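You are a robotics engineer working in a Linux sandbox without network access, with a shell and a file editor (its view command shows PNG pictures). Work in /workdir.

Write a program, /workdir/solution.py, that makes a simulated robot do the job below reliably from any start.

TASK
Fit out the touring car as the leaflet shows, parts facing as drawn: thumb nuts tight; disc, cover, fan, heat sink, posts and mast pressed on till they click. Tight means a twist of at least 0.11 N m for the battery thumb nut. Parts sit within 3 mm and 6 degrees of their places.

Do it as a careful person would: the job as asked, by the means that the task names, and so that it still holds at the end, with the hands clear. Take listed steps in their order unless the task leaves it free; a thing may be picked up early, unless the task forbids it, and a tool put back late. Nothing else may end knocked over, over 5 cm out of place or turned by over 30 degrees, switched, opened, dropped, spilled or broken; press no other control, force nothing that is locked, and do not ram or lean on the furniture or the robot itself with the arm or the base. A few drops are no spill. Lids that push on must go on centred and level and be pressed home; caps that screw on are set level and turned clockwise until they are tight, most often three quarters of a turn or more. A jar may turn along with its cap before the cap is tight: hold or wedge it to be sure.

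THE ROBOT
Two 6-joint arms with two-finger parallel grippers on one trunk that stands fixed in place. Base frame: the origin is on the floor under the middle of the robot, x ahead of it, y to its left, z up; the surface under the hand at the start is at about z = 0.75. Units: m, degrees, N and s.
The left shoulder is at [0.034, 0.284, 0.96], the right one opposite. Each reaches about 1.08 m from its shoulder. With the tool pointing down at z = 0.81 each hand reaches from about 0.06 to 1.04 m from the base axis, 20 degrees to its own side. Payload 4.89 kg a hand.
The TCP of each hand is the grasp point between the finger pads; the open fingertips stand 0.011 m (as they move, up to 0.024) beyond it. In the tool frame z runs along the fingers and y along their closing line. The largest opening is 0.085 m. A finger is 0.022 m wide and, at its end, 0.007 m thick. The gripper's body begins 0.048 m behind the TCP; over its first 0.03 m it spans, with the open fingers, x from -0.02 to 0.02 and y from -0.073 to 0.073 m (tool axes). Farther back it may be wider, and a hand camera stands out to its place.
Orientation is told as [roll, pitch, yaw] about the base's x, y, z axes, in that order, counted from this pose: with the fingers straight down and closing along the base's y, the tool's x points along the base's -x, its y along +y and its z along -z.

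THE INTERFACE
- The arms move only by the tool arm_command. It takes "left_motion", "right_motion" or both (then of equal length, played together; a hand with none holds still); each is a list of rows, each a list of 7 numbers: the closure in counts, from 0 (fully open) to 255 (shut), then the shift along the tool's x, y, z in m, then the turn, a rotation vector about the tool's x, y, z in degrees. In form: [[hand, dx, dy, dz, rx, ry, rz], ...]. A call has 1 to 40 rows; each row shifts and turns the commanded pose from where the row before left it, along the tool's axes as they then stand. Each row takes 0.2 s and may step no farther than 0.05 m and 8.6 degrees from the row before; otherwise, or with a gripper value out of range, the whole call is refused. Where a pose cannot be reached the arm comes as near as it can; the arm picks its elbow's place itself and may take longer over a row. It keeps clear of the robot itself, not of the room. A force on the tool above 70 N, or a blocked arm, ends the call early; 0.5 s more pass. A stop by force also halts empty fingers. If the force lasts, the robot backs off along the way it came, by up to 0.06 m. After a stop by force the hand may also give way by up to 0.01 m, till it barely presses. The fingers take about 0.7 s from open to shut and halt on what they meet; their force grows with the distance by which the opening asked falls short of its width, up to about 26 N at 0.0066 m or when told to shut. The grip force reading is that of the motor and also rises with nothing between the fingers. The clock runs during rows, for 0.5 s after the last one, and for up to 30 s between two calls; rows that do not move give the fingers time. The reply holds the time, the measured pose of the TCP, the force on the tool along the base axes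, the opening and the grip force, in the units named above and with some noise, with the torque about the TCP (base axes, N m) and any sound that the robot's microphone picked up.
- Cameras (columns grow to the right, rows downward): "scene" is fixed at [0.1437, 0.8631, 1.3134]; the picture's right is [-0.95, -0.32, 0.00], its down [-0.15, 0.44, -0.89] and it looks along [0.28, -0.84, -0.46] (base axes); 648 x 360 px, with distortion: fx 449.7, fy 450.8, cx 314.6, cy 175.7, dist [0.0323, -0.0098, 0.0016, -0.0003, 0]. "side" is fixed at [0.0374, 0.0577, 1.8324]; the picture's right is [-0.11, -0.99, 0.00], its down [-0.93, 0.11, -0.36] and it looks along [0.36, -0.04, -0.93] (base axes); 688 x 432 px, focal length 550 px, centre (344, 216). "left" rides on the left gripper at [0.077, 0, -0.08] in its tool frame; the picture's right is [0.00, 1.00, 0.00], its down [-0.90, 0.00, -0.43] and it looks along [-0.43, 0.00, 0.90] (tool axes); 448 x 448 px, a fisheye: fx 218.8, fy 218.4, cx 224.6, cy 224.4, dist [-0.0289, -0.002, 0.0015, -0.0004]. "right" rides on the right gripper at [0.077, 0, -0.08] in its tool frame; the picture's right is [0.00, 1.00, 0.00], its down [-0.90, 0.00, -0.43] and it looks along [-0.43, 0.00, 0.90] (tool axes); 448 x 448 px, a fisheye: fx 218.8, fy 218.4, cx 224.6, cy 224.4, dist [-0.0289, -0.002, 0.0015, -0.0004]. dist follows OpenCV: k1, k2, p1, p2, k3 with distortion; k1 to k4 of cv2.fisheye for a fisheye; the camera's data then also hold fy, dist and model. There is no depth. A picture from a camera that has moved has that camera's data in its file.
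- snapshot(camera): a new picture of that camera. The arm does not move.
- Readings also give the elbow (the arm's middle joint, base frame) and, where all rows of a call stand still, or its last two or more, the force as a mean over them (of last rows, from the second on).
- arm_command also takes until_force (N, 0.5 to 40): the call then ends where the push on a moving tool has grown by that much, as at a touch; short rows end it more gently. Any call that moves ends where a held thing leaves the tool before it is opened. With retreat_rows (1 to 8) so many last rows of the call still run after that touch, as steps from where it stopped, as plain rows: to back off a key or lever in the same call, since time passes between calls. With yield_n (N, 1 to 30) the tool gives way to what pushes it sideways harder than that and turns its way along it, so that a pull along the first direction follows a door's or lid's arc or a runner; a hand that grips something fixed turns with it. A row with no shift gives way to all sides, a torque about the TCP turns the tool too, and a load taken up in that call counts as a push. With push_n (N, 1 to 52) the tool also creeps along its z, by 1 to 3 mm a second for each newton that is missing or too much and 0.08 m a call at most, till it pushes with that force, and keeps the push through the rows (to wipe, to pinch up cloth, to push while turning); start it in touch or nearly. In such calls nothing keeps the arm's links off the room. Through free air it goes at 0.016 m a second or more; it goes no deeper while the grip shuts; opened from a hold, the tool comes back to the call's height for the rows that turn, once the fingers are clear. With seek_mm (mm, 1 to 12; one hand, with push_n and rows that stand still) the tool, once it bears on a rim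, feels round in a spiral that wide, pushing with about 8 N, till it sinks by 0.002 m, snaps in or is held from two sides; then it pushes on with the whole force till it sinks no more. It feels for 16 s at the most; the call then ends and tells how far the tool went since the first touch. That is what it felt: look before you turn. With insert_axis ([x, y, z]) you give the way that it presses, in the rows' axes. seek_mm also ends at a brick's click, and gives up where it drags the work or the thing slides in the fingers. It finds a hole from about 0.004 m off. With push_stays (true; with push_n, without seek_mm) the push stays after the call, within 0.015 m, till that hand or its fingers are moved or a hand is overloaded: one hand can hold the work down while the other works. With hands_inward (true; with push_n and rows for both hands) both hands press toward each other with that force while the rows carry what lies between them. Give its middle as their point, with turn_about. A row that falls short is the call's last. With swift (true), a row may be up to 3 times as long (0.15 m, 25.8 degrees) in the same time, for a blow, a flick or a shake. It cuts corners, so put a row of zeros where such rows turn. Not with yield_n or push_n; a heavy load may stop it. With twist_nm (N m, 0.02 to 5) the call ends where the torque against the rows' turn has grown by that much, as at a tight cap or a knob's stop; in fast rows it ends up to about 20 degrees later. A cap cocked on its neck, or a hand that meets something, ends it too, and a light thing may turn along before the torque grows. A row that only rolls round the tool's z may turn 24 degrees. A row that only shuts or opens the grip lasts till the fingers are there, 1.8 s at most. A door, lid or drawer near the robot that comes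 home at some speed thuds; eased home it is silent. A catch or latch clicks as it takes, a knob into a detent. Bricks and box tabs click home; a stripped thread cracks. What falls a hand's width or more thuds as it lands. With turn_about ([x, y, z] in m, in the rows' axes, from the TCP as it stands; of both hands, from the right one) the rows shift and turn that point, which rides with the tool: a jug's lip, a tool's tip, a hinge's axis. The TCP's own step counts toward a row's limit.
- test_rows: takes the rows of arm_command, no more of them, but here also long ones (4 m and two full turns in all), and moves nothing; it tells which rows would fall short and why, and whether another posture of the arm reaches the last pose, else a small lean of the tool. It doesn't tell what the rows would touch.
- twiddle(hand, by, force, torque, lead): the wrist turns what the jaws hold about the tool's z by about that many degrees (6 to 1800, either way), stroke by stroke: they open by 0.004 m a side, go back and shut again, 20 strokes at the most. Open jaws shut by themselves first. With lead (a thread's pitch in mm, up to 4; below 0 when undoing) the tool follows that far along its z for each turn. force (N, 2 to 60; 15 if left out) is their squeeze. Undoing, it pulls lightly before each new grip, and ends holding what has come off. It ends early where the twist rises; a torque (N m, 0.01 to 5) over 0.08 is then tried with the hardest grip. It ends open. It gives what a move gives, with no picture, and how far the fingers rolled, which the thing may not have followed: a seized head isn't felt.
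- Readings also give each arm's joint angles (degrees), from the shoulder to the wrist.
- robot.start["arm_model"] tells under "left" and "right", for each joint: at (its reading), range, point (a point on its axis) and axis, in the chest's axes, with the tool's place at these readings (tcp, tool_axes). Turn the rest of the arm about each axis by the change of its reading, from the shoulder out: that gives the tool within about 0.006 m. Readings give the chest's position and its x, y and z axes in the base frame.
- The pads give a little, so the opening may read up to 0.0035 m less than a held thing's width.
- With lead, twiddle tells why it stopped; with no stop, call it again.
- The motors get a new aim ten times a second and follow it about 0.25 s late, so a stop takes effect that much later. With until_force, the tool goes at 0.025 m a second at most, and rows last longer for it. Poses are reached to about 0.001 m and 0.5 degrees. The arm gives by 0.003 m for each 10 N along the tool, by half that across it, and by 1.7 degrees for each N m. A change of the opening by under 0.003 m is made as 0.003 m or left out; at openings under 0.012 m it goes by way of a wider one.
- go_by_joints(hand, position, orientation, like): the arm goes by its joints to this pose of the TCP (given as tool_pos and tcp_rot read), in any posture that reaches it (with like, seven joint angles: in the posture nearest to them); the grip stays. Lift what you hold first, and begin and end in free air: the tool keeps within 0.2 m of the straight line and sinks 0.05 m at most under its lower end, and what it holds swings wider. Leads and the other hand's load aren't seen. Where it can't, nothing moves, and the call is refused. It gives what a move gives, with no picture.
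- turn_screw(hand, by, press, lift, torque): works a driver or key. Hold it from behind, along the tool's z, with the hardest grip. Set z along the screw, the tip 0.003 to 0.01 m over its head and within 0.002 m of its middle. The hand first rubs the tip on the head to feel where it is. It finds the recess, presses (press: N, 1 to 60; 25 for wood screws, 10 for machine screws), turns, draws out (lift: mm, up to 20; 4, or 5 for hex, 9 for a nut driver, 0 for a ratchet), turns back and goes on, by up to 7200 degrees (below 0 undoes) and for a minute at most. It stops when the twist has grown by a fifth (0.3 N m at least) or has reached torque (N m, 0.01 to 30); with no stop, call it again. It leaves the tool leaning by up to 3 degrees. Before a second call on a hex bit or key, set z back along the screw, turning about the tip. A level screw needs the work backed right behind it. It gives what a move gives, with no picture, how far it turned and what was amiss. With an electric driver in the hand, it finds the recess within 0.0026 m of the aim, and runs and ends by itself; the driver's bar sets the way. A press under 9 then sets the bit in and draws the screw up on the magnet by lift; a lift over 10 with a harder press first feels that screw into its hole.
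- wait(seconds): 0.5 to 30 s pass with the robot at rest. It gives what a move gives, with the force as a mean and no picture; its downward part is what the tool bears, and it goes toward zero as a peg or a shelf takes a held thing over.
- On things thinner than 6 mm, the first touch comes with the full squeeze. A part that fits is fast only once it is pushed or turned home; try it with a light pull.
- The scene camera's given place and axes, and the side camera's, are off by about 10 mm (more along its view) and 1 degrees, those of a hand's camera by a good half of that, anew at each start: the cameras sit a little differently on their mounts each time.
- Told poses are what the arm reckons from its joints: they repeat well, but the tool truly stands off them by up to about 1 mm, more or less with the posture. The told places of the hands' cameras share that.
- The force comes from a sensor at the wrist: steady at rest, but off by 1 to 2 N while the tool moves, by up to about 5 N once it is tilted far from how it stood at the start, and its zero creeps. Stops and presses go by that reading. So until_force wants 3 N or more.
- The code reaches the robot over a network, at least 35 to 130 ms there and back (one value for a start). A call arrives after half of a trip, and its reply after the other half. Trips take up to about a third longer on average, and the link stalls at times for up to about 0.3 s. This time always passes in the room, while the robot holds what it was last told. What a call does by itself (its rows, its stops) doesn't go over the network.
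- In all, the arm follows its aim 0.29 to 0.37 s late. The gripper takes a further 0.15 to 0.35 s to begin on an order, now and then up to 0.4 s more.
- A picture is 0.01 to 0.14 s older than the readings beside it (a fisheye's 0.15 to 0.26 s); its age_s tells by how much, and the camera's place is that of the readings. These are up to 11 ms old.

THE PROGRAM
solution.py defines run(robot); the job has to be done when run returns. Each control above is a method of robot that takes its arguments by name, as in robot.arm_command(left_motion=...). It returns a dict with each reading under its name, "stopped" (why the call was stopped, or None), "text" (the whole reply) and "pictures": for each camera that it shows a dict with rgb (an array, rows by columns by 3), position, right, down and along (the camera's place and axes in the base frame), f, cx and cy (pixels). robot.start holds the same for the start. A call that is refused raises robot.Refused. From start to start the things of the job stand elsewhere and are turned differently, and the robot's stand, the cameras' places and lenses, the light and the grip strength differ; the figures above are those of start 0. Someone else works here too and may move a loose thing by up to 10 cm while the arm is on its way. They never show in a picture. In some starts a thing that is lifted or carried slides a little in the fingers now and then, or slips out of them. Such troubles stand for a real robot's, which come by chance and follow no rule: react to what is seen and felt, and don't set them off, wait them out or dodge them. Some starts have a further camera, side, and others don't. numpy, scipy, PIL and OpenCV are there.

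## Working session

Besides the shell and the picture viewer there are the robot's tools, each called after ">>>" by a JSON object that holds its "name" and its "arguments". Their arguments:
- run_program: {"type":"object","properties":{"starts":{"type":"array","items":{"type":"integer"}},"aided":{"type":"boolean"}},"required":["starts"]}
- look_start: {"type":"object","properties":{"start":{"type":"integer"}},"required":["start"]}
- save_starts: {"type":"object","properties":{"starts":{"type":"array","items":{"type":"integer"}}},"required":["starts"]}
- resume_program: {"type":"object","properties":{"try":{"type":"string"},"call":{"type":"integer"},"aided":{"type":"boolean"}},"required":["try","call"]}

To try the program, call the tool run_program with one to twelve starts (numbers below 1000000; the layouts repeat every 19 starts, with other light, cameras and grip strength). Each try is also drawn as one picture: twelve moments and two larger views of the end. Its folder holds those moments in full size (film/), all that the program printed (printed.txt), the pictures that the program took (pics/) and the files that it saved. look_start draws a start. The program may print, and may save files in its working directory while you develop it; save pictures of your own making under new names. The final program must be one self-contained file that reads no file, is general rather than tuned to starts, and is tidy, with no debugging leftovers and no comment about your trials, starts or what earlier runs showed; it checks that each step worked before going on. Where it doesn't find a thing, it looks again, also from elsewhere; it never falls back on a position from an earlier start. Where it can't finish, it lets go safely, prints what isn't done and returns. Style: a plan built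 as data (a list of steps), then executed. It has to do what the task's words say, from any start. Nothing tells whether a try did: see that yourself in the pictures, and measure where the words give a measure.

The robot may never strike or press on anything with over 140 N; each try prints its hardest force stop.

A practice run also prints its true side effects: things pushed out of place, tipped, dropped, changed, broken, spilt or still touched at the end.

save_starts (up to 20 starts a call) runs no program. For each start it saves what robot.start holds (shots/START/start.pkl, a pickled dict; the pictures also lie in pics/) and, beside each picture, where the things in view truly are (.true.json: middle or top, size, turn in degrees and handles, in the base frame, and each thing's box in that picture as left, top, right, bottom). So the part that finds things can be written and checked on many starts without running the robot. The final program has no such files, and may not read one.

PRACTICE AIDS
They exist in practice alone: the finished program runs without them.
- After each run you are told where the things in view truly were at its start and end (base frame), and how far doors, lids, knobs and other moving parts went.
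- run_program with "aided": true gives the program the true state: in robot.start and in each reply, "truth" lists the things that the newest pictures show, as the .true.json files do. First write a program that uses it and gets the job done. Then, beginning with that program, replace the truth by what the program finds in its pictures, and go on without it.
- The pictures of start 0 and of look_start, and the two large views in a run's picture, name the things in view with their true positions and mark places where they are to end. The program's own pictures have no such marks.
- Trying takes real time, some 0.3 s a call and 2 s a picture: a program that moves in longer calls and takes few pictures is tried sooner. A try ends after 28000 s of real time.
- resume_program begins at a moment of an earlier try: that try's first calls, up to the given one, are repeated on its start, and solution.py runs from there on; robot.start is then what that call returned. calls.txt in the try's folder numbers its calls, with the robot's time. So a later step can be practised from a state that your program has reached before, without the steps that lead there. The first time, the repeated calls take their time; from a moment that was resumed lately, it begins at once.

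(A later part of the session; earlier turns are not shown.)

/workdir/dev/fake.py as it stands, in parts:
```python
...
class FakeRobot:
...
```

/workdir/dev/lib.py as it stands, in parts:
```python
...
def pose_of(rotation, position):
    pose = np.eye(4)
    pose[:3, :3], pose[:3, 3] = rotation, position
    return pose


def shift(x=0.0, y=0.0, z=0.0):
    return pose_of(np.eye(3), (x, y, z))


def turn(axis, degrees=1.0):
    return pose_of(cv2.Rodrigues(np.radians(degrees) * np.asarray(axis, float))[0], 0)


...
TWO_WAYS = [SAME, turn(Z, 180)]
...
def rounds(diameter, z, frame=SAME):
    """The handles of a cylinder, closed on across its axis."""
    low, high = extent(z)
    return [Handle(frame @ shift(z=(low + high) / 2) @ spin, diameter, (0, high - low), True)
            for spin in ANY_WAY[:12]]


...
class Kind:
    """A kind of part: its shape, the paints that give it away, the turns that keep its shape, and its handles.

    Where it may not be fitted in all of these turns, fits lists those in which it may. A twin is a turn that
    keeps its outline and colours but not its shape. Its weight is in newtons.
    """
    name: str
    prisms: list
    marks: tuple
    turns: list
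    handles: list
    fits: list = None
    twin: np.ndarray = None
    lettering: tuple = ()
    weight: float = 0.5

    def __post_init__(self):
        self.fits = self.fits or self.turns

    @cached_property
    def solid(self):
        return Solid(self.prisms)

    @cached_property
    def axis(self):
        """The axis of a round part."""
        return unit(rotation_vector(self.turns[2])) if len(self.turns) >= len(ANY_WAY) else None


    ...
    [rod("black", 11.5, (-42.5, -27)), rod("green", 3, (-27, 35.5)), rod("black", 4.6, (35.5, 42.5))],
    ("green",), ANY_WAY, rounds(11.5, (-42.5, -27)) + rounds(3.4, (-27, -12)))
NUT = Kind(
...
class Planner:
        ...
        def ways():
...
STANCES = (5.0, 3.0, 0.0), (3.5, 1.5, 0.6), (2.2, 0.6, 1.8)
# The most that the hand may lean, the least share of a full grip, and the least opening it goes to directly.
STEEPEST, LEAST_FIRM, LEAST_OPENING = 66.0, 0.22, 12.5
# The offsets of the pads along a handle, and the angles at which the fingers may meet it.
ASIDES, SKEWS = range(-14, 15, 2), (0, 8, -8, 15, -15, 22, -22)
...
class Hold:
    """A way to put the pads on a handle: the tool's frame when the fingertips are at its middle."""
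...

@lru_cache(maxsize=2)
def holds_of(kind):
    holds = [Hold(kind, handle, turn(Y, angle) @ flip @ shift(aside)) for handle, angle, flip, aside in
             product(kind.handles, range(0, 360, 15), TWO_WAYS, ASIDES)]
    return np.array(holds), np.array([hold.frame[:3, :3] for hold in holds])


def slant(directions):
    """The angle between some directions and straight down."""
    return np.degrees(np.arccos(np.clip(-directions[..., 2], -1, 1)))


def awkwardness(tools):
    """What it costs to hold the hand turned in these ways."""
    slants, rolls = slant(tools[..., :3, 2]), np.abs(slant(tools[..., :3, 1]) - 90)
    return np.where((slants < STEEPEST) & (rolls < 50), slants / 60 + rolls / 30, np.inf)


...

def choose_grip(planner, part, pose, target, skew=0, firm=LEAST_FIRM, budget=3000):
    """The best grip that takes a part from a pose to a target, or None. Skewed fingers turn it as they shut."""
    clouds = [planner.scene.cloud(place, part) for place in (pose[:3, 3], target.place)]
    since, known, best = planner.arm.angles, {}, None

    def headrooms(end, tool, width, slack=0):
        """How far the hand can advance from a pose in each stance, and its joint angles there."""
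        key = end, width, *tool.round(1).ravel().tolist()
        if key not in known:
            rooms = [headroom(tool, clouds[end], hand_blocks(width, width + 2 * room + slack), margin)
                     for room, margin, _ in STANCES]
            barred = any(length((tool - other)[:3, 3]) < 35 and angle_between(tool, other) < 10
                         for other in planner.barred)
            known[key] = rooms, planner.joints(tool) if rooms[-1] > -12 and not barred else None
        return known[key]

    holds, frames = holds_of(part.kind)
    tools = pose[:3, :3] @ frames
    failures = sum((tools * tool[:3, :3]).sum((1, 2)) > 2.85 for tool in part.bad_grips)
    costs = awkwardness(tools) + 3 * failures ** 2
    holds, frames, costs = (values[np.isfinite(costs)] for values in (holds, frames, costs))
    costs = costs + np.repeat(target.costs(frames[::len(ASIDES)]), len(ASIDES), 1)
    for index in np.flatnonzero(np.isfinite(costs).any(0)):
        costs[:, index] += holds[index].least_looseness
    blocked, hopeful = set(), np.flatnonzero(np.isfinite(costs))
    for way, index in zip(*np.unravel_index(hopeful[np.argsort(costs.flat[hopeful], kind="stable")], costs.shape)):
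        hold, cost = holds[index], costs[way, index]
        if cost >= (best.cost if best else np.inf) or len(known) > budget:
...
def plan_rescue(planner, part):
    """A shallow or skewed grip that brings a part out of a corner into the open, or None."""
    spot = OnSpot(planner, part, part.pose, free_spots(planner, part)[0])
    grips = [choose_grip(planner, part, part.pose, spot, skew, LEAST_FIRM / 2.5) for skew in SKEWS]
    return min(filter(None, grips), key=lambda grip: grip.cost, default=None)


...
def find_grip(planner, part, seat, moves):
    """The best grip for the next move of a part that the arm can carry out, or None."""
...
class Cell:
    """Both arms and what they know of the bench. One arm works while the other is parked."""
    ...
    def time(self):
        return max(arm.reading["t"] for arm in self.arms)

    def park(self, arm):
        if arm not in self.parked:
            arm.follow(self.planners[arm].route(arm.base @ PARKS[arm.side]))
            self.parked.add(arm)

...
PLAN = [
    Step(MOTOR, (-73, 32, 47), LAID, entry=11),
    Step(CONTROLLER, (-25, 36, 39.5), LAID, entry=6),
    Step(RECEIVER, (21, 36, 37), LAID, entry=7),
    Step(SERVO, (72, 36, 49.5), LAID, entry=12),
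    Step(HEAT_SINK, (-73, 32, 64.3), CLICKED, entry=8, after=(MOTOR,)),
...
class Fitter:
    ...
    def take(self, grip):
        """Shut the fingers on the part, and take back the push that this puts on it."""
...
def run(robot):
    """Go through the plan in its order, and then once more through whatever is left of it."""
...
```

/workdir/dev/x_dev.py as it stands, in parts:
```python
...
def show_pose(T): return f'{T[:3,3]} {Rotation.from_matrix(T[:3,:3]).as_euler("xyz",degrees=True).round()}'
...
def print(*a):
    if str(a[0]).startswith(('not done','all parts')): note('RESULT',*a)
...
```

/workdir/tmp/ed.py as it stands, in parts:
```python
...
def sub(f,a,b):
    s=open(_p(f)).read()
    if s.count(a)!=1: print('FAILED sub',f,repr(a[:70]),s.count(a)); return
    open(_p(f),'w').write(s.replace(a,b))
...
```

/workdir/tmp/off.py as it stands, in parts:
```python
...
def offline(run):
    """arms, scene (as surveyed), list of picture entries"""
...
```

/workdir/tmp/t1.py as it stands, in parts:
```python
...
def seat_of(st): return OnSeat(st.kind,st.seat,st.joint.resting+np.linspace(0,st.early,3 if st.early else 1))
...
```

```bash
cd /workdir && cat src/60_cell.py && cat src/45_search.py
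```

```text
# ---------------------------------------------------------------------------------------------
# The work cell: getting about and looking
# ---------------------------------------------------------------------------------------------

PARKS = {"left": hand_pose((380, 500, 1150), 0), "right": hand_pose((330, -350, 1170), 0)}
SURVEY_COLUMNS = {"left": (0, 140, 270, 380), "right": (-140, -280, -420)}
SURVEY_ROWS = (200, 40, -150)


class Cell:
    """Both arms and what they know of the bench. One arm works while the other is parked."""

    def __init__(self, robot, scene):
        self.robot, self.scene = robot, scene
        self.arms = [Arm(robot, side) for side in ("left", "right")]
        self.planners = {arm: Planner(scene, arm, other) for arm, other in (self.arms, self.arms[::-1])}
        self.parked, self.sighted = set(), list(self.arms)

    @property
    def snaps(self):
        return sum(arm.snaps for arm in self.arms)

    @property
    def time(self):
        return max(arm.reading["t"] for arm in self.arms)

    def park(self, arm):
        if arm not in self.parked:
            arm.follow(self.planners[arm].route(arm.base @ PARKS[arm.side]))
            self.parked.add(arm)

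    def call_up(self, arm):
        """Give an arm the bench to itself."""
        self.park(self.planners[arm].other)
        self.parked.discard(arm)
        return self.planners[arm]

    def nearest_arm(self, place):
        return self.sighted[-1 if place[0] < -100 else 0]

    def set_opening(self, arm, opening):
        """Open or shut the empty hand, higher up if there is no room for that where it is."""
        if abs(arm.opening - opening) > 1:
            tool, blocks = arm.tool, hand_blocks(*sorted((max(arm.opening, 0), opening)))
            cloud = self.scene.cloud(tool[:3, 3])
            rise = next((rise for rise in range(0, 120, 15) if headroom(raised(tool, rise), cloud, blocks, 4) > 0), 0)
            if rise:
                arm.follow([raised(tool, rise)], 15)
            arm.set_opening(opening)

    def look(self, arm, target, size, nearest, count, slants, part=None):
        """Pictures of a place from directions that differ, are open and are easy to get to."""
        planner, views = self.call_up(arm), []
        self.set_opening(arm, WIDE_OPEN)
        choices = planner.viewpoints(np.asarray(target, float), size, nearest, slants, part)

        def merit(choice):
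            sight = unit(choice.eye - target)
            apart = min([length(sight - unit(view.eye - target)) for view in views], default=0)
            return (4 * choice.in_sight + 3 * min(apart, 0.9) - length(choice.eye - target) / 60
                    - 0.25 * planner.effort(choice.tool, choice.angles))

        while choices and len(views) < count:
            choice = max(choices, key=merit)
            choices.remove(choice)
            try:
                way = planner.route(choice.tool)
            except Trouble:
                continue
            arm.follow(way)
            views.append(arm.picture())
        return views

    def overlook(self, arm, offset=0):
        """Pictures of an arm's share of the table."""
        columns = SURVEY_COLUMNS[arm.side]
        if len(self.sighted) == 1:
            columns = sorted(sum(SURVEY_COLUMNS.values(), ()))
        return [view for index, x in enumerate(columns) for y in SURVEY_ROWS[::(-1) ** index]
                for view in self.look(arm, (x + offset, y - offset / 2, 0), 30, 215, 1, (18,))]

    def get_bearings(self):
        """Find the bench and the leaflet, calibrate the cameras and look for all the parts."""
        first = [View(self.robot.start["pictures"][arm.side], arm) for arm in self.arms]
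        glares = [(view.rgb.min(2) > 250).mean() for view in first]
        first = [view for view, glare in zip(first, glares) if glare < 0.15 or glare == min(glares)]
        self.sighted, base = [view.arm for view in first], inverse(rough_bench(first))
        for arm in self.arms:
            arm.base = base
        self.scene.leaflet, survey = find_leaflet(first), []
        for arm in self.sighted:
            views = self.look(arm, (0, 20, 42), 60, 200, 6, (8, 30))
            calibrate(arm, views, [BOARD_TOP], (9, 6, 3))
            calibrate(arm, views, [BOARD_TOP, BAY_TOPS], (1.5, 1.0))
            self.scene.leaflet = find_leaflet(first + views)
            views += self.overlook(arm)
            agreement = calibrate_finely(arm, views)
            note(f"{arm.side} agreement {agreement:.2f} glare {glares}")
            if agreement > 0.45:
                arm.palette = Palette(views, self.scene.things())
                survey += views
        self.sighted = [arm for arm in self.sighted if arm.palette]
        if not self.sighted:
            raise Trouble("the cameras do not show the car")
        for arm in self.arms:
            if arm not in self.sighted:
                arm.base = self.sighted[0].base
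        find_parts(self.scene, survey)

    def close_up(self, arm, part):
        """A finder with pictures of the place where a part is thought to be."""
        radius, things = part.kind.solid.radius, self.scene.things(part)
        views = self.look(arm, part.place, radius, 95 + 0.6 * radius, 3, (15, 45), part)
        KEEP("close", part, views)
        if len(views) < 2:
            raise Trouble(f"the {arm.side} camera cannot get a view of it")
        floor = ground if part.place[2] < DECK_TOP else self.scene.tops(part)
        return Finder(part.kind, [Evidence(view, things) for view in views], things, floor)

    def inspect(self, arm, part, trusted):
        """Measure a part's pose from close by, and tell whether it is there. A trusted pose is favoured."""
        finder = self.close_up(arm, part)
        fit = finder.locate(part.pose)
        if trusted:
            near = finder.polish(part.pose, (1.2, 0.8, 0.8), doubt=(1, 1, 1, 2, 2, 2))
            note(f"  near {near.support:.2f} {near.score:.0f} free {fit.support:.2f} {fit.score:.0f}")
            if near.support > SEEN and (near.score > fit.score - 30 or overlaps(part.kind, fit.pose, finder.things)):
                fit = near
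        note(f"  seen {fit.support:.2f} odds {fit.odds / (fit.pixels + 1):.1f} {show_pose(fit.pose)}")
        if fit.support < SEEN:
            return False
        part.plain = fit.support > PLAIN
        part.pose = squared(part.kind, nearest_like(part.kind, fit.pose, part.pose))
        if part.kind.lettering:
            part.pose = lettered(part.kind, part.pose, [witness.view for witness in finder.evidence])
        return True

    def search(self, part):
        """Look for a part round the place where it was, keeping clear of that, and then all over the table."""
        last, tops = part.pose, self.scene.tops(part)

        def sweeps():
            if last is not None:
                arm, middle = self.nearest_arm(last[:3, 3]), last[:3, 3] * (1, 1, 0)
                yield [view for side in (X + Y, Y - X, -X - Y, X - Y)
                       for view in self.look(arm, middle + 45 * side, 30, 200, 1, (18,))], SEARCH_ROUNDS[:4]
            offset = RANDOM.uniform(-50, 50)
            yield [view for arm in self.sighted for view in self.overlook(arm, offset)], SEARCH_ROUNDS

        for views, rounds in sweeps():
            KEEP("search", part, views)
            part.pose = None
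            for floor in (tops, ground):
                find_parts(self.scene, views, floor, rounds)
                if part.pose is not None:
                    return
            part.pose = last
        part.mirages.clear()
        raise Trouble("it is nowhere to be seen")


# ---------------------------------------------------------------------------------------------
# Finding parts
# ---------------------------------------------------------------------------------------------

SIGHT_LINES = Rotation.random(150, random_state=0).apply(Z)
FACES_UP = [SAME, turn(X, 180), turn(X, 90), turn(X, -90), turn(Y, 90), turn(Y, -90)]
# The share of its edges that a find needs, a view's say against a mark, and the seeds for each part.
SEARCH_ROUNDS = (0.57, 2, 1), (0.55, 2, 2), (0.5, 1, 2), (0.44, 0.4, 3), (0.42, 0.2, 4), (0.36, 1, 4)
# The shares of its edges with which a part counts as seen from close by, and as seen beyond doubt.
SEEN, PLAIN = 0.34, 0.55


class Skin:
    """Points on a kind's faces and edges, and the directions from which each is in sight."""

    def __init__(self, kind, count):
        solid = kind.solid
        self.step = step = round(np.sqrt(solid.skin(solid.step)[0][:, 6].sum() / count), 1)
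        rows, paints = solid.skin(step)
        self.points, self.normals, self.areas = np.float32(rows[:, :3]), np.float32(rows[:, 3:6]), rows[:, 6]
        self.paints = np.array([list(PAINTS).index(paint) for paint in paints])
        self.open = self.in_sight(solid, self.points) | (SIGHT_LINES @ self.normals.T < 0.05)

        rows = np.float32([[*(a + share * (b - a)), *((b - a) / len(shares)), *first, *second]
                           for prism in solid.prisms for a, b, first, second in prism.edges() if length(b - a) > 0.6
                           for shares in [spread(length(b - a) / (1.3 * step))] for share in shares])
        rows = rows[solid.outermost(rows[:, :3], -0.3)]
        self.rims, self.runs, self.faces = rows[:, :3], rows[:, 3:6], (rows[:, 6:9], rows[:, 9:])
        self.sharp = (self.faces[0] * self.faces[1]).sum(1) < 0.8
        self.rims_open = self.in_sight(solid, self.rims + 0.7 * unit(sum(self.faces)))

    @staticmethod
    def in_sight(solid, points):
        return np.array([~hidden(500 * line, points, [(solid, SAME)]) for line in SIGHT_LINES])

    def likeness(self, poses, evidence):
        """For each pose, the summed log odds of the pixels that the part would cover, and their number."""
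        rotations, places = np.float32(poses[:, :3, :3]), np.float32(poses[:, None, :3, 3])
        points = self.points @ rotations.transpose(0, 2, 1) + places
        total = count = 0
        for witness in evidence:
            odds, seen, distances = witness.weigh(points, self.paints)
            eyes = ((np.float32(witness.view.eye) - places) @ rotations)[:, 0]
            facing = np.maximum(eyes @ self.normals.T - (self.points * self.normals).sum(1), 0)
            pixels = facing * (seen & self.open[(eyes @ SIGHT_LINES.T).argmax(1)]) / distances ** 3
            weights = self.areas * witness.view.focal.prod()
            total, count = total + (pixels * odds) @ weights, count + pixels @ weights
        return total, count

    def score(self, poses, evidence, doubt):
        """How well each pose agrees with the colours and edges in the views; doubt is what an edge costs."""
        rotations, places = np.float32(poses[:, :3, :3]), np.float32(poses[:, None, :3, 3])
        points, runs = (rows @ rotations.transpose(0, 2, 1) for rows in (self.rims, self.runs))
        points += places
        total = self.likeness(poses, evidence)[0] / 25
        for witness in evidence:
            eyes = ((np.float32(witness.view.eye) - places) @ rotations)[:, 0]
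            first, second = (eyes @ normals.T > (self.rims * normals).sum(1) for normals in self.faces)
            drawn = ((first != second) | (self.sharp & first)) & self.rims_open[(eyes @ SIGHT_LINES.T).argmax(1)]
            shown, lengths = witness.trace(points[drawn], runs[drawn])
            total += np.bincount(np.nonzero(drawn)[0], (shown - doubt) * lengths, len(poses))
        return total


skin_of = lru_cache(maxsize=None)(Skin)


def nearest_like(kind, pose, other):
    """The pose of a part that looks the same as this one and is turned the least from another."""
    return min((pose @ like for like in kind.turns), key=lambda turned: angle_between(turned, other))


def alike(kind, a, b):
    """The angle between two poses of a part, leaving out the turns that keep its shape."""
    return angle_between(nearest_like(kind, a, b), b)


def distinct(kind, poses):
    kept = []
    for pose in poses:
        if all(alike(kind, pose, other) > 12 or length((pose - other)[:3, 3]) > 3 for other in kept):
            kept.append(pose)
    return kept


@lru_cache(maxsize=None)
def resting_turns(kind):
    """The distinct ways in which a part can lie with one of its axes upright."""
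    turns = [turn(Z, heading) @ face_up for heading, face_up in product(range(0, 360, 20), FACES_UP)]
    return np.array(distinct(kind, [pose for pose in turns
                                    if kind is MAST or np.ptp(moved(pose, kind.solid.corners)[:, 2]) < 62]))


def squared(kind, pose):
    """The like pose of a round part in which its x axis is level."""
    if kind.axis is None:
        return pose
    level = np.cross(pose[:3, :3] @ kind.axis, Z)
    return pose @ turn(kind.axis, signed_angle(X, level @ pose[:3, :3], kind.axis)) if length(level) > 0.2 else pose


def lettered(kind, pose, views):
    """The like pose of a round part in which its lettering lies where the views show it."""
    angles = np.arange(-180, 180)
    normals = np.c_[np.sin(np.radians(angles)), 0 * angles, np.cos(np.radians(angles))]
    letters = np.any([(angles >= start) & (angles <= end) for start, end in kind.lettering], 0)
    rows = np.array([-11, -10, -6.5, -5.5, -4.5, -3.5, 1, 2])
    points, votes = moved(pose, 18 * normals[:, None] + rows[:, None] * Y), np.zeros(len(angles))
    for view in views:
        red, green, _ = np.moveaxis(view.sample(view.project(points)), -1, 0)
        plain = [0, 1, -2, -1]
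        contrast = (red[:, 2:-2].mean(1) - red[:, plain].mean(1)) / ((green - red)[:, plain].mean(1) + 20)
        facing = (unit(view.eye - points[:, 4]) * (normals @ pose[:3, :3].T)).sum(1)
        clear = (facing > 0.3) & ((green - red)[:, plain].mean(1) > 15) & ~hidden(view.eye, points[:, 4], [view.hand])
        votes += clear * facing * (np.clip(contrast / 0.3, 0, 1) - 0.4)
    scores = np.array([votes @ np.roll(letters, angle) for angle in angles])
    best = angles[scores > scores.max() - 0.8]
    return pose @ turn(Y, np.degrees(np.angle(np.exp(1j * np.radians(best)).sum())))


@dataclass
class Fit:
    """A pose with what speaks for it: the log odds of its pixels and the edges found, and their counts."""
    pose: np.ndarray
    odds: float
    pixels: float
    found: float
    edges: float

    @property
    def score(self):
        return self.odds / 25 + 2.5 * self.found - 1.15 * self.edges

    @property
    def support(self):
        return self.found / (self.edges + 10) * (self.odds > 0)


@dataclass
class Finder:
    """Fits a kind of part to some views, among known things and on a floor of known heights."""
    kind: Kind
    evidence: list
    things: list
    floor: object = ground

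    def gaps_below(self, poses):
        points = np.vstack([skin_of(self.kind, 250).points, self.kind.solid.corners])
        points = points @ poses[:, :3, :3].transpose(0, 2, 1) + poses[:, None, :3, 3]
        return (points[..., 2] - self.floor(points)).min(1)

    def climb(self, poses, steps, doubt, tries=10):
        """Improve each pose by random steps that shrink; tell the poses, the best first."""
        skin, count = skin_of(self.kind, 250), len(poses)
        levers = np.array([length(np.cross(skin.points, axis)).max() for axis in (X, Y, Z)])
        for step in steps:
            trials = np.repeat(poses, tries, 0)
            twists = RANDOM.normal(0, step, (len(trials), 6)) * (RANDOM.random((len(trials), 6)) < 0.5)
            twists[::tries] = 0
            trials[:, :3, 3] += (trials[:, :3, :3] @ twists[:, :3, None])[..., 0]
            trials[:, :3, :3] = trials[:, :3, :3] @ Rotation.from_rotvec(twists[:, 3:] / levers).as_matrix()
            gaps = self.gaps_below(trials)
            trials[:, 2, 3] -= np.where(np.arange(len(trials)) % tries > tries / 3, gaps, np.minimum(gaps, 0))
            scores = skin.score(trials, self.evidence, doubt).reshape(count, tries)
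            poses = trials[np.arange(count) * tries + scores.argmax(1)]
        return poses[np.argsort(-scores.max(1))]

    def likely_poses(self, place, count):
        """Some poses near a place that fit the views, the best first."""
        turns, radius = resting_turns(self.kind), self.kind.solid.radius
        poses, step = np.repeat(turns, 700 // len(turns), 0), 2.5 + 0.1 * radius
        poses[:, :3, 3] = place + RANDOM.normal(0, 2 + 0.2 * radius, (len(poses), 3))
        poses[:, 2, 3] -= self.gaps_below(poses)
        scores = skin_of(self.kind, 250).score(poses, self.evidence, 0.1).reshape(len(turns), -1)
        poses = poses.reshape(len(turns), -1, 4, 4)[np.arange(len(turns)), scores.argmax(1)]
        poses = self.climb(poses[np.argsort(-scores.max(1))[:4 * count]], np.geomspace(step, step / 2, 6), 0.1)
        return self.climb(poses[:count], np.geomspace(step * 0.7, 0.4, 22), 0.25)

    def polish(self, pose, spreads=(2.0, 1.2, 0.8), **bounds):
        """Lay a pose on the edges in the views, and judge it."""
        def screens(view):
            return self.things + [view.hand, (BOARD_TOP, SAME)]

        solid, views = self.kind.solid, [witness.view for witness in self.evidence]
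        pose = refine(solid, pose, views, screens, spreads, **bounds)
        (odds,), (pixels,) = skin_of(self.kind, 1200).likeness(pose[None], self.evidence)
        found, edges = np.sum([Contour(view, solid, pose, screens(view), 2).support() for view in views], 0)
        return Fit(pose, odds, pixels, found, edges)

    def locate(self, expected):
        """The best fit near an expected pose, after comparing it with the same shape turned over and about."""
        kind = self.kind
        poses = distinct(kind, self.likely_poses(expected[:3, 3], 8))[:3]
        turned = distinct(kind, [poses[0] @ spin @ face_up for face_up in FACES_UP for spin in FOUR_WAYS])[1:]
        poses += list(self.climb(np.array(turned), np.geomspace(2, 0.4, 8), 0.3)[:3])
        fits = [self.polish(pose) for pose in distinct(kind, poses) + [expected]]
        least = max(fit.support for fit in fits) - 0.3
        best = max((fit for fit in fits if fit.support > least), key=lambda fit: fit.score)
        if kind.twin is None:
            return best
        return max((best, self.polish(best.pose @ kind.twin, ())),
                   key=lambda fit: fit.found - 0.3 * fit.edges + 4 * (alike(kind, fit.pose, expected) < 45))


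def witnesses(evidence, place, count):
    """The views that show a place best."""
    def merit(witness):
        *_, seen, distances = witness.lookup(place + 12 * np.array([0 * X, X, -X, Y, -Y]))
        return seen.mean() / distances[0] ** 2

    return [witness for witness in sorted(evidence, key=merit, reverse=True)[:count] if merit(witness) > 0]


def overlaps(kind, pose, things):
    """Whether a part in this pose would stand partly inside something else."""
    points = moved(pose, skin_of(kind, 250).points)
    return any((solid.clearance(moved(inverse(other), points)) < -2).mean() > 0.06 for solid, other in things)


def plan_grid(xs, ys, z):
    return np.stack(np.meshgrid(xs, ys, [z], indexing="ij"), -1)[:, :, 0]


def mark_maps(evidence, paints, dissent, floor, step=3.0):
    """A plan of the table and how strongly the views show each paint there; dissent caps one view's say against."""
    plan = plan_grid(np.arange(*TABLE[0], step), np.arange(-380, TABLE[1][1] + 20, step), 0)
    indices, heights, maps = np.array([list(PAINTS).index(paint) for paint in paints]), floor(plan + 200 * Z), []
    for height in (6, 18, 45):
        plan[..., 2] = heights + height
        votes, counts = np.zeros((len(paints), *plan.shape[:2]), np.float32), np.ones(plan.shape[:2], np.float32)
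        for witness in evidence:
            near = length(plan - witness.view.eye) < 400
            odds, seen, _ = witness.weigh(np.float32(plan[near]), indices[:, None])
            votes[:, near] += seen * np.maximum(odds, -dissent)
            counts[near] += seen
        maps.append(np.maximum(votes / counts, 0))
    plan[..., 2] = heights + 10
    return plan, dict(zip(paints, np.max(maps, 0)))


def peaks(votes, size):
    """The cells of the strongest patches of about a size (in cells) on a map."""
    smooth = cv2.GaussianBlur(votes, (0, 0), size / 4)
    cells = np.argwhere((smooth == cv2.dilate(smooth, np.ones((2 * int(size / 2) + 1,) * 2))) & (smooth > 0.02))
    return sorted(map(tuple, cells), key=lambda cell: -smooth[cell])[:20]


def find_parts(scene, views, floor=ground, rounds=SEARCH_ROUNDS):
    """Give the missing parts the poses that explain the most of the views, the plainest finds first."""
    evidence, queue, tried = [Evidence(view, scene.things()) for view in views], [], []

    def consider(kind, place):
        tried.append((kind, place))
        finder = Finder(kind, witnesses(evidence, place, 5), scene.things(), floor)
        if finder.evidence:
            queue.append((finder.polish(finder.likely_poses(place, 5)[0], (1.5, 0.8)), kind, finder.evidence))

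    for least, dissent, seeds in rounds:
        missing = [part for part in scene.parts if part.pose is None]
        kinds = [part.kind for part in missing]
        if not kinds:
            break
        plan, maps = mark_maps(evidence, sorted({paint for kind in kinds for paint in kind.marks}), dissent, floor)
        for kind in dict.fromkeys(kinds):
            for paint in kind.marks[:seeds]:
                places = [plan[cell] for cell in peaks(maps[paint], kind.solid.radius / 3)]
                places = [place for place in places if all(k is not kind or length(place - p) > 9 for k, p in tried)]
                for place in places[:kinds.count(kind) * seeds]:
                    consider(kind, place)
        doubtful = []
        while queue:
            entry = fit, kind, near = queue.pop(int(np.argmax([entry[0].score for entry in queue])))
            part = next((part for part in missing if part.kind is kind and part.pose is None), None)
            left = skin_of(kind, 1200).likeness(fit.pose[None], near)[1][0] / (fit.pixels + 1)
            if part is None or left < 0.5 or overlaps(kind, fit.pose, scene.things()):
                continue
            if sum(length(fit.pose[:3, 3] - place) < size for place, size in part.mirages) > (fit.support > PLAIN):
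                continue
            if fit.support < least:
                doubtful.append(entry)
                continue
            part.pose = nearest_like(kind, fit.pose, SAME)
            for witness in evidence:
                witness.set_aside(kind.solid, fit.pose)
        queue += doubtful
```

```bash
cd /workdir && cat tmp/t1.py && cat tmp/off.py && cat dev/fake.py | head -70 && cat dev/x_dev.py && cat tmp/cfg.py
```

```text
from fake import *
import lib; lib.note=lambda *a:None
def cell_at(run,call):
    V,S,p,D=kept(run,call); c=Cell(FakeRobot(run),S)
    for a in c.arms: a.base,a.mount=D['arms'][a.side]
    for a in c.arms[::-1]: c.park(a)
    T=logged_pose(run,int(D['file'][-14:-10]))
    if T is not None: p.pose=T
    return c,p
def seat_of(st): return OnSeat(st.kind,st.seat,st.joint.resting+np.linspace(0,st.early,3 if st.early else 1))
if __name__=='__main__':
  for x in sys.argv[1:]:
    run,call=x.split(':'); c,p=cell_at(run,call); st=[s for s in PLAN if s.kind is p.kind][0]; pl=c.planners[c.nearest_arm(p.place)]
    t=time.time(); g=find_grip(pl,p,seat_of(st),0); t1=time.time()
    if g is None: print(x,'NONE'); continue
    w=pl.way_out(p,g)
    print(x,p.kind.name,p.place.round(),'seats',g.seats,'c%.1f'%g.cost,g.leads_on,show_pose(g.goal),'out',[tuple((o-g.take)[:3,3].round().astype(int).tolist()) for o in w[::-3][::-1]],'lean %.0f'%slant(g.take[:3,2]),'%.1f %.1f'%(t1-t,time.time()-t1))
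from tools import *
import glob,json,lib
def pics_of(run):
    d=f'/workdir/runs/{run.replace("_","_start")}'
    return d,sorted((int(os.path.basename(f).split('_')[0]),os.path.basename(f)[:-4].split('_')[1],f) for f in glob.glob(d+'/pics/*.png') if f[:-4].endswith(('left','right')))
def view_of(entry,A):
    n,h,f=entry; j=json.load(open(f[:-4]+'.json')); j['rgb']=cv2.imread(f)[:,:,::-1]
    axes=np.stack([j['right'],j['down'],j['along']],1); R=Rotation.from_matrix(axes@CAMERA_MOUNT[:3,:3].T).as_matrix()
    A[h].reading={h+'_tool_pos':np.array(j['position'])-R@CAMERA_MOUNT[:3,3]/1000,h+'_width':0.085}
    v=View(j,A[h]); v.n=n; return v
def offline(run):
    """arms, scene (as surveyed), list of picture entries"""
    d,P=pics_of(run); A={h:FakeArm(h) for h in('left','right')}
    if os.path.exists(d+'/off.pkl'):
        D=pickle.load(open(d+'/off.pkl','rb'))
        for h,a in A.items(): a.base,a.mount,pal=D['arms'][h]; a.palette=Palette.__new__(Palette); a.palette.__dict__.update(pal)
        return A,Scene([Part(KINDS[k],T) for k,T in D['parts']],D['leaflet']),P
    first=[view_of(e,A) for e in P if e[0]==0]; rest=[e for e in P if e[0]>0]
    base=inverse(rough_bench(first)); S=Scene([Part(s.kind) for s in PLAN]); survey=[]
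    for a in A.values(): a.base=base
    S.leaflet=find_leaflet(first)
    for h,n in(('left',18),('right',15)):
        a=A[h]; V=[view_of(e,A) for e in [e for e in rest if e[1]==h][:n]]
        calibrate(a,V[:6],[BOARD_TOP],(9,6,3)); calibrate(a,V[:6],[BOARD_TOP,BAY_TOPS],(1.5,1.0)); S.leaflet=find_leaflet(first+V[:6])
        print(h,'agreement',round(calibrate_finely(a,V),2),'bench',inverse(a.base)[:3,3]); a.palette=Palette(V,S.things()); survey+=V
    find_parts(S,survey)
    pickle.dump(dict(arms={h:(a.base,a.mount,a.palette.__dict__) for h,a in A.items()},parts=[(KINDS.index(p.kind),p.pose) for p in S.parts],leaflet=S.leaflet),open(d+'/off.pkl','wb'))
    return A,S,P
def show(T): return 'None' if T is None else f'{T[:3,3].round(1)} {Rotation.from_matrix(T[:3,:3]).as_euler("xyz",degrees=True).round()}'
def groups(A,P):
    """(picture no, side, point looked at) for each picture"""
    out=[]
    for e in P:
        if e[0]==0: continue
        j=json.load(open(e[2][:-4]+'.json')); a=A[e[1]]; eye=moved(a.base,1000*np.array(j['position'])); R=a.base[:3,:3]@np.stack([j['right'],j['down'],j['along']],1)
        s=R@CAMERA_MOUNT[:3,:3].T@turn(Y,-18)[:3,2]; out.append((e,eye,s))
    return out
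if __name__=='__main__':
    for run in sys.argv[1:]:
        A,S,P=offline(run); print(run)
        for p in S.parts:
            if p.kind in(COVER,MAST,FOAM): print('  ',p.kind.name,show(p.pose))
        G=groups(A,P)[33:]; i=0; line=[]
        while i<len(G)-2:
            M=sum(np.eye(3)-np.outer(s,s) for _,_,s in G[i:i+3]); b=sum((np.eye(3)-np.outer(s,s))@e for _,e,s in G[i:i+3]); c=np.linalg.lstsq(M,b,rcond=None)[0]
            if max(length(np.cross(c-e,s)) for _,e,s in G[i:i+3])<9 and len({g[0][1] for g in G[i:i+3]})==1: line.append(f'{G[i][0][0]}{G[i][0][1][0]}({c[0]:.0f},{c[1]:.0f},{c[2]:.0f})'); i+=3
            else: line.append('.'); i+=1
        print(' '.join(line).replace('. ','.'))
"""Kinematic stand-in for the robot: checks planning without the simulator."""
from tools import *
class FakeRobot:
    class Refused(Exception): pass
    def __init__(s,i):
        s.start=pickle.load(open(f'/workdir/shots/{i}/start.pkl' if isinstance(i,int) else f'/workdir/runs/{i.replace("_","_start")}/keep/start.pkl','rb')); s.r=dict(s.start); s.t=0; s.calls=0
        s.T={h:Arm(s,h).tool for h in('left','right')}
    def arm_command(s,left_motion=None,right_motion=None,**k):
        h='left' if left_motion else 'right'; rows=left_motion or right_motion; assert len(rows)<=40
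        for r in rows:
            assert length(np.array(r[1:4]))<=.05 and length(np.array(r[4:]))<=8.6,r
            s.T[h]=twisted(s.T[h],np.r_[1000*np.array(r[1:4]),r[4:]])
        s.t+=.2*len(rows)+.7; s.calls+=1; s.r=dict(s.r); T=s.T[h]@inverse(HAND_DOWN)
        s.r[h+'_tool_pos']=T[:3,3]/1000; s.r[h+'_tcp_rot']=Rotation.from_matrix(T[:3,:3]).as_euler('xyz',degrees=True)
        s.r[h+'_width']=np.interp(rows[-1][0],[0,100,170,215,255],[85.1,52.3,28.2,13.2,0])/1000; s.r['stopped']=None; s.r['t']=s.t
        return s.r
    def test_rows(s,**k): return dict(text='every row is in reach')
    def snapshot(s,camera):
        p=dict(s.start['pictures'][camera]); C=s.T[camera]@CAMERA_MOUNT; p['right'],p['down'],p['along']=C[:3,:3].T
        return dict(pictures={camera:p})
import lib; lib.DEBUG=lambda *a: None
import pickle, time, traceback, os, glob, re, fcntl, builtins
KINDS = (MOTOR, CONTROLLER, RECEIVER, SERVO, HEAT_SINK, FAN, COVER, DISC, FOAM, TRANSPONDER, BATTERY, PLATE, STRAP, MAST, NUT, POST)
np.set_printoptions(suppress=True,linewidth=170,precision=1)
def show_pose(T): return f'{T[:3,3]} {Rotation.from_matrix(T[:3,:3]).as_euler("xyz",degrees=True).round()}'
LOG=open('log.txt','w'); DEV=dict(calls=0,t=0,keep=0,cell=None,skip=0,step=0,cpu=time.process_time(),truth=None)
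CFG=dict(cap=3100,hand=1); exec(open('/workdir/tmp/cfg.py').read(),CFG)
os.makedirs('keep',exist_ok=True)
def note(*a): builtins.print(f"{DEV['calls']} {DEV['t']:.0f}",*a,file=LOG,flush=True)
def print(*a):
    if str(a[0]).startswith(('not done','all parts')): note('RESULT',*a)
import ctypes
def trim(): ctypes.CDLL('libc.so.6').malloc_trim(0)
class Halt(BaseException): pass
def DEBUG(arm,arguments):
    r=arm.reading; DEV['t']=r['t']
    o={k:v for k,v in arguments.items() if 'motion' not in k and k not in('insert_axis','hand')}
    if r['stopped'] or r.get('heard') or 'push_n' in o or o.get('until_force')==1:
        s=str(r['stopped'] or '')
        s=re.sub(r"stopped in row \d+ \(\w+ hand\): ","",s).replace('; the commanded pose is now the measured one','')
        s=re.sub(r"the force on the tool changed by as much as was asked.*","TOUCH",s)
        note(f"      > {' '.join(f'{k}={v}' for k,v in o.items())} z={arm.tool[2,3]:.1f} F={arm.read('contact_force').round()} w={arm.opening:.1f} {s[:140]} {r.get('heard') or ''}")
    if os.path.exists('/workdir/tmp/stop') or r['t']>CFG['cap']: raise Halt()
class Counting:
    def __init__(s,robot): s._r=robot; s.start=robot.start; s.Refused=robot.Refused
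    def __getattr__(s,n):
        f=getattr(s._r,n)
        def g(**k):
            DEV['calls']+=1; r=f(**k)
            if n=='snapshot': DEV['truth']=r.get('truth')
            if n=='test_rows' and 'fall short' in r['text']: note('      test:',r['text'][-150:-50])
            return r
        return g
def pack(views): return [{**{k:x for k,x in v.__dict__.items() if k in('told','opening','focal','centre','bend')},'png':cv2.imencode('.png',v.rgb)[1],'side':v.arm.side} for v in views]
def state(c): return dict(arms={a.side:(a.base,a.mount) for a in c.arms},leaflet=c.scene.leaflet,parts=[(KINDS.index(p.kind),p.pose) for p in c.scene.parts],sighted=[a.side for a in c.sighted],parked=[a.side for a in c.parked],counts={a.side:a.counts for a in c.arms},readings={a.side:{k:v for k,v in a.reading.items() if k.startswith(a.side)} for a in c.arms})
def KEEP(tag,part,views,**more):
    c=DEV['cell']; DEV['keep']+=1
    pickle.dump(dict(state(c),views=pack(views),truth=DEV['truth'],kind=part and KINDS.index(part.kind),pose=part and part.pose,index=c.scene.parts.index(part) if part in c.scene.parts else None,**more),open(f"keep/{DEV['calls']:04d}_{tag}.pkl",'wb'))
def KEEP_HAND(f,grip,tag):
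    if CFG['hand']:
        v=f.arm.picture(); KEEP('hand'+tag,Part(f.part.kind,f.arm.tool@inverse(grip.hold)),[v],hold=grip.hold,width=grip.width)
_find_parts=find_parts
def find_parts(scene,views,*a):
    if not a: KEEP('survey',None,views)
    with open('/tmp/find.lock%d'%(os.getpid()%3),'w') as f:
        fcntl.flock(f,fcntl.LOCK_EX); _find_parts(scene,views,*a); trim()
_bearings=Cell.get_bearings
def get_bearings(c):
    DEV['cell']=c; st=c.robot.start
    if st['t']>0:
        for f in sorted(glob.glob('/workdir/runs/*/keep/step*.pkl'),reverse=True):
            D=pickle.load(open(f,'rb'))
            if abs(D['t']-st['t'])<1.5 and all(np.abs(np.subtract(D['readings'][s][s+'_tool_pos'],st[s+'_tool_pos'])).max()<0.002 for s in('left','right')): break
        else: note('no checkpoint'); raise Halt()
        note('resumed',f); P=pickle.load(open(os.path.dirname(f)+'/pal.pkl','rb'))
        for a in c.arms:
            a.base,a.mount=D['arms'][a.side]; a.counts=D['counts'][a.side]
            if P[a.side]: a.palette=Palette.__new__(Palette); a.palette.__dict__.update(P[a.side])
        c.sighted=[a for a in c.arms if a.side in D['sighted']]; c.parked={a for a in c.arms if a.side in D['parked']}
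        c.scene.leaflet=D['leaflet']; DEV['skip']=D['step']; DEV['calls']=D['calls']
        for p,(k,T) in zip(c.scene.parts,D['parts']): p.pose=T
    else:
        try: _bearings(c)
        except Exception: note('EXCEPTION',traceback.format_exc()[-900:]); raise
    pickle.dump({a.side:a.palette and a.palette.__dict__ for a in c.arms},open('keep/pal.pkl','wb'))
Cell.get_bearings=get_bearings
_fit=Fitter.fit
def fit(self):
    i=PLAN.index(self.step)
    if i<DEV['skip']: return True
    if i>CFG.get('last',99): raise Halt()
    pickle.dump(dict(state(self.cell),step=i,t=DEV['t'] or self.cell.robot.start['t'],calls=DEV['calls']),open(f"keep/step{i:02d}.pkl",'wb'))
    trim(); ok=_fit(self)
    if not ok: note('  GAVE UP')
    return ok
Fitter.fit=fit
_run=run
def run(robot):
    pickle.dump({k:v for k,v in robot.start.items()},open('keep/start.pkl','wb'))
    try: _run(Counting(robot))
    except Halt: note('halted')
    except Exception: note('EXCEPTION',traceback.format_exc()[-1200:])
cap=3500; hand=1
```

```bash
cd /workdir && grep -n "def drag" -A32 src_v3/70_skills.py; grep -n "def plan_drag" -A45 src_v3/*.py | cut -d- -f3- | head -70
```

```text
304:    def drag(self):
305-        """Slide the part into the open under the shut fingertips, or leave it to the other arm."""
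306-        arm, part = self.arm, self.part
307-        try:
308-            tool, offset = plan_drag(self.planner, part)
309-        except Trouble:
310-            self.other_arm = self.planner.other if self.planner.other in self.cell.sighted else None
311-            raise
312-        note(f"  drag {offset} slant {slant(tool[:3, 2]):.0f}")
313-        self.reach(tool, 0, 10)
314-        if arm.feel(raised(tool, -4), force=3, stride=2) > 1:
315-            arm.push(5, [shift(*offset) @ arm.tool])
316-            part.pose = shift(*offset) @ part.pose
317-        self.back_off(12)
318-
319-    def get_clear(self):
320-        """Let go and lift the hand off the work."""
321-        arm = self.arm
322-        if arm:
323-            with suppress(Trouble):
324-                if arm.counts == counts_for(0) and arm.opening > 1:
325-                    arm.feel(raised(arm.tool, -150), force=3)
326-                    arm.set_opening(min(arm.opening + 6, WIDE_OPEN))
327-                    self.back_off()
328-                arm.feel(raised(arm.tool, max(120 - arm.tool[2, 3], 5)), force=15)
329-
330-
331-def run(robot):
332-    scene = Scene([Part(step.kind) for step in PLAN])
333-    cell, to_do = Cell(robot, scene), list(PLAN)
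334-    try:
335-        cell.get_bearings()
336-        note("missing", [part.kind.name for part in scene.parts if part.pose is None])
src_v3/52_grips.py:257:def plan_drag(planner, part):
    """Where to press on a part that cannot be gripped, and the shift that gives it the most room."""
    solid, cloud = part.kind.solid, planner.scene.cloud(part.place, part, [(0, 170, 4.0)])
    level = moved(part.pose, solid.corners)[:, 2].min()
    cloud = cloud[cloud[:, 2] > level + 4]

    def merit(offset):
        room = solid.clearance(moved(inverse(part.pose), cloud - offset)) - 0.2 * (cloud[:, 2] - level)
        return min(room.min(initial=25), 25) - length(offset) / 8

    offsets = [reach * spin[:3, 0] for reach in (10, 20, 35, 55) for spin in ANY_WAY[::2]]
    offsets = [offset for offset in offsets if within(part.place + offset, TABLE, 14) and all(
        ground(part.place + offset + 10 * side) == ground(part.place) for side in (X, -X, Y, -Y))]
    offsets.sort(key=merit, reverse=True)
    for tool in presses(planner, part, 0)[:8]:
        rub = planner.rub(part, tool, 0)
        for offset in offsets[:12]:
            if rub(np.linspace(offset / 10, offset, 10)) < 0.8 and planner.joints(shift(*offset) @ tool) is not None:
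                return tool, offset
    raise Trouble("no grip clears its surroundings")
```

```bash
cd /workdir && PYTHONPATH=tmp python3 - <<'E'
from ed import *
m='src/20_models.py'; g='src/52_grips.py'; s='src/70_skills.py'
sub(m,'''    Where it may not be fitted in all of these turns, fits lists those in which it may. A twin is a turn that
    keeps its outline and colours but not its shape. Its weight is in newtons.
''','''    Where it may not be fitted in all of these turns, fits lists those in which it may. A twin is a turn that
    keeps its outline and colours but not its shape. Spare handles serve only to fetch it out of a corner.
    Its weight is in newtons.
''')
sub(m,'''    twin: np.ndarray = None
''','''    twin: np.ndarray = None
    spare_handles: list = field(default_factory=list)
''')
sub(m,'''rounds(11.5, (-42.5, -27)) + rounds(3.4, (-27, -12)))''','''rounds(11.5, (-42.5, -27)) + rounds(3.4, (-27, -12)),
    spare_handles=rounds(3.4, (-8, 8)) + rounds(3.4, (12, 28)) + rounds(4.6, (30, 42.5)))''')
sub(g,'''@lru_cache(maxsize=2)
def holds_of(kind):
    holds = [Hold(kind, handle, turn(Y, angle) @ flip @ shift(aside)) for handle, angle, flip, aside in
             product(kind.handles, range(0, 360, 15), TWO_WAYS, ASIDES)]
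''','''@lru_cache(maxsize=2)
def holds_of(kind, spare):
    handles = kind.handles + kind.spare_handles * spare
    holds = [Hold(kind, handle, turn(Y, angle) @ flip @ shift(aside)) for handle, angle, flip, aside in
             product(handles, range(0, 360, 15), TWO_WAYS, ASIDES)]
''')
sub(g,'''def awkwardness(tools):
    """What it costs to hold the hand turned in these ways."""
    slants, rolls = slant(tools[..., :3, 2]), np.abs(slant(tools[..., :3, 1]) - 90)
    return np.where((slants < STEEPEST) & (rolls < 50), slants / 60 + rolls / 30, np.inf)
''','''def awkwardness(tools, leeway=0):
    """What it costs to hold the hand turned in these ways."""
    slants, rolls = slant(tools[..., :3, 2]), np.abs(slant(tools[..., :3, 1]) - 90)
    return np.where((slants < STEEPEST + leeway) & (rolls < MOST_ROLL + leeway), slants / 60 + rolls / 30, np.inf)
''')
sub(g,'''# The most that the hand may lean, the least share of a full grip, and the least opening it goes to directly.
STEEPEST, LEAST_FIRM, LEAST_OPENING = 66.0, 0.22, 12.5''','''# The most that the hand may lean and roll, the least share of a full grip, and the least opening it goes to directly.
STEEPEST, MOST_ROLL, LEAST_FIRM, LEAST_OPENING = 66.0, 50.0, 0.22, 12.5''')
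sub(g,'''def choose_grip(planner, part, pose, target, skew=0, firm=LEAST_FIRM, budget=3000):
    """The best grip that takes a part from a pose to a target, or None. Skewed fingers turn it as they shut."""
''','''def choose_grip(planner, part, pose, target, daring=False, skew=0, budget=3000):
    """The best grip that takes a part from a pose to a target, or None.

    A daring grip may be shallow and lean far. Skewed fingers turn the part as they shut.
    """
    firm, leeway = (LEAST_FIRM / 2.5, 20) if daring else (LEAST_FIRM, 0)
''')
sub(g,'''    holds, frames = holds_of(part.kind)
''','''    holds, frames = holds_of(part.kind, daring)
''')
sub(g,'''    costs = awkwardness(tools) + 3 * failures ** 2''','''    costs = awkwardness(tools, leeway) + 3 * failures ** 2''')
sub(g,'''    """A shallow or skewed grip that brings a part out of a corner into the open, or None."""''','''    """A daring grip that brings a part out of a corner into the open, or None."""''')
sub(g,'''choose_grip(planner, part, part.pose, spot, skew, LEAST_FIRM / 2.5) for skew in SKEWS]''','''choose_grip(planner, part, part.pose, spot, True, skew) for skew in SKEWS]''')
E
cat > tmp/t8.py <<'E'
from fake import *
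from off import offline
import lib; lib.note=lambda *a:None
from t1 import seat_of
def cell_of(run,upto):
    A,S,P=offline(run); c=Cell(FakeRobot(int(run.split('_')[1])%19 if False else 0),S)
    for a in c.arms: a.base,a.mount=A[a.side].base,A[a.side].mount
    for a in c.arms[::-1]: c.park(a)
    return c
def E(p,e): return pose_of(Rotation.from_euler('xyz',e,degrees=True).as_matrix(),np.array(p,float))
def setup(c,index,pose,undone=()):
    for i,(p,st) in enumerate(zip(c.scene.parts,PLAN)):
        if i<index or (undone and i not in undone): p.pose=st.seat
    p=c.scene.parts[index]; p.pose=pose; return p,PLAN[index]
def tryit(c,p,st):
    for a in c.arms:
        t=time.time(); g=find_grip(c.planners[a],p,seat_of(st),0)
        print(a.side,'NONE' if g is None else f'seats {g.seats} c{g.cost:.1f} slant {slant(g.take[:3,2]):.0f} roll {abs(slant(g.take[:3,1])-90):.0f} w{g.width:.1f} at {g.hold[:3,3].round()} -> {show_pose(g.goal)}','%.1fs'%(time.time()-t))
if __name__=='__main__':
    c=cell_of('023_193',8); p,st=setup(c,8,E((184.6,-3.9,68.9),(0,-38,0))); tryit(c,p,st)
    c=cell_of('023_208',15); p,st=setup(c,15,E((-93.7,-54.1,42.6),(1,20,27))); tryit(c,p,st)
E
ls shots | head -30 | tr '\n' ' '; ./py tmp/t8.py
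```

```text
0 1 10 100 1001 101 102 103 104 105 106 107 108 109 11 110 111 112 113 114 115 12 12345 123456 13 14 15 16 17 18 left seats False c9.4 slant 58 roll 52 w18.0 at [10. -3.  0.] -> [300.   -26.    37.77] rot [-26.57 -37.76 -20.77] 22.7s
right seats False c9.4 slant 64 roll 52 w18.0 at [ 7.  7. -0.] -> [-270.     44.     45.24] rot [ 35.26 -30.     5.26] 34.8s
left seats False c0.5 slant 5 roll 1 w4.6 at [-4.  0. 52.] -> [310.  -36.   42.8] rot [ 0.  0. 30.] 23.5s
right seats False c0.5 slant 20 roll 1 w4.6 at [-0.  0. 52.] -> [-280.    84.    42.8] rot [  0.   0. -30.] 19.0s
```

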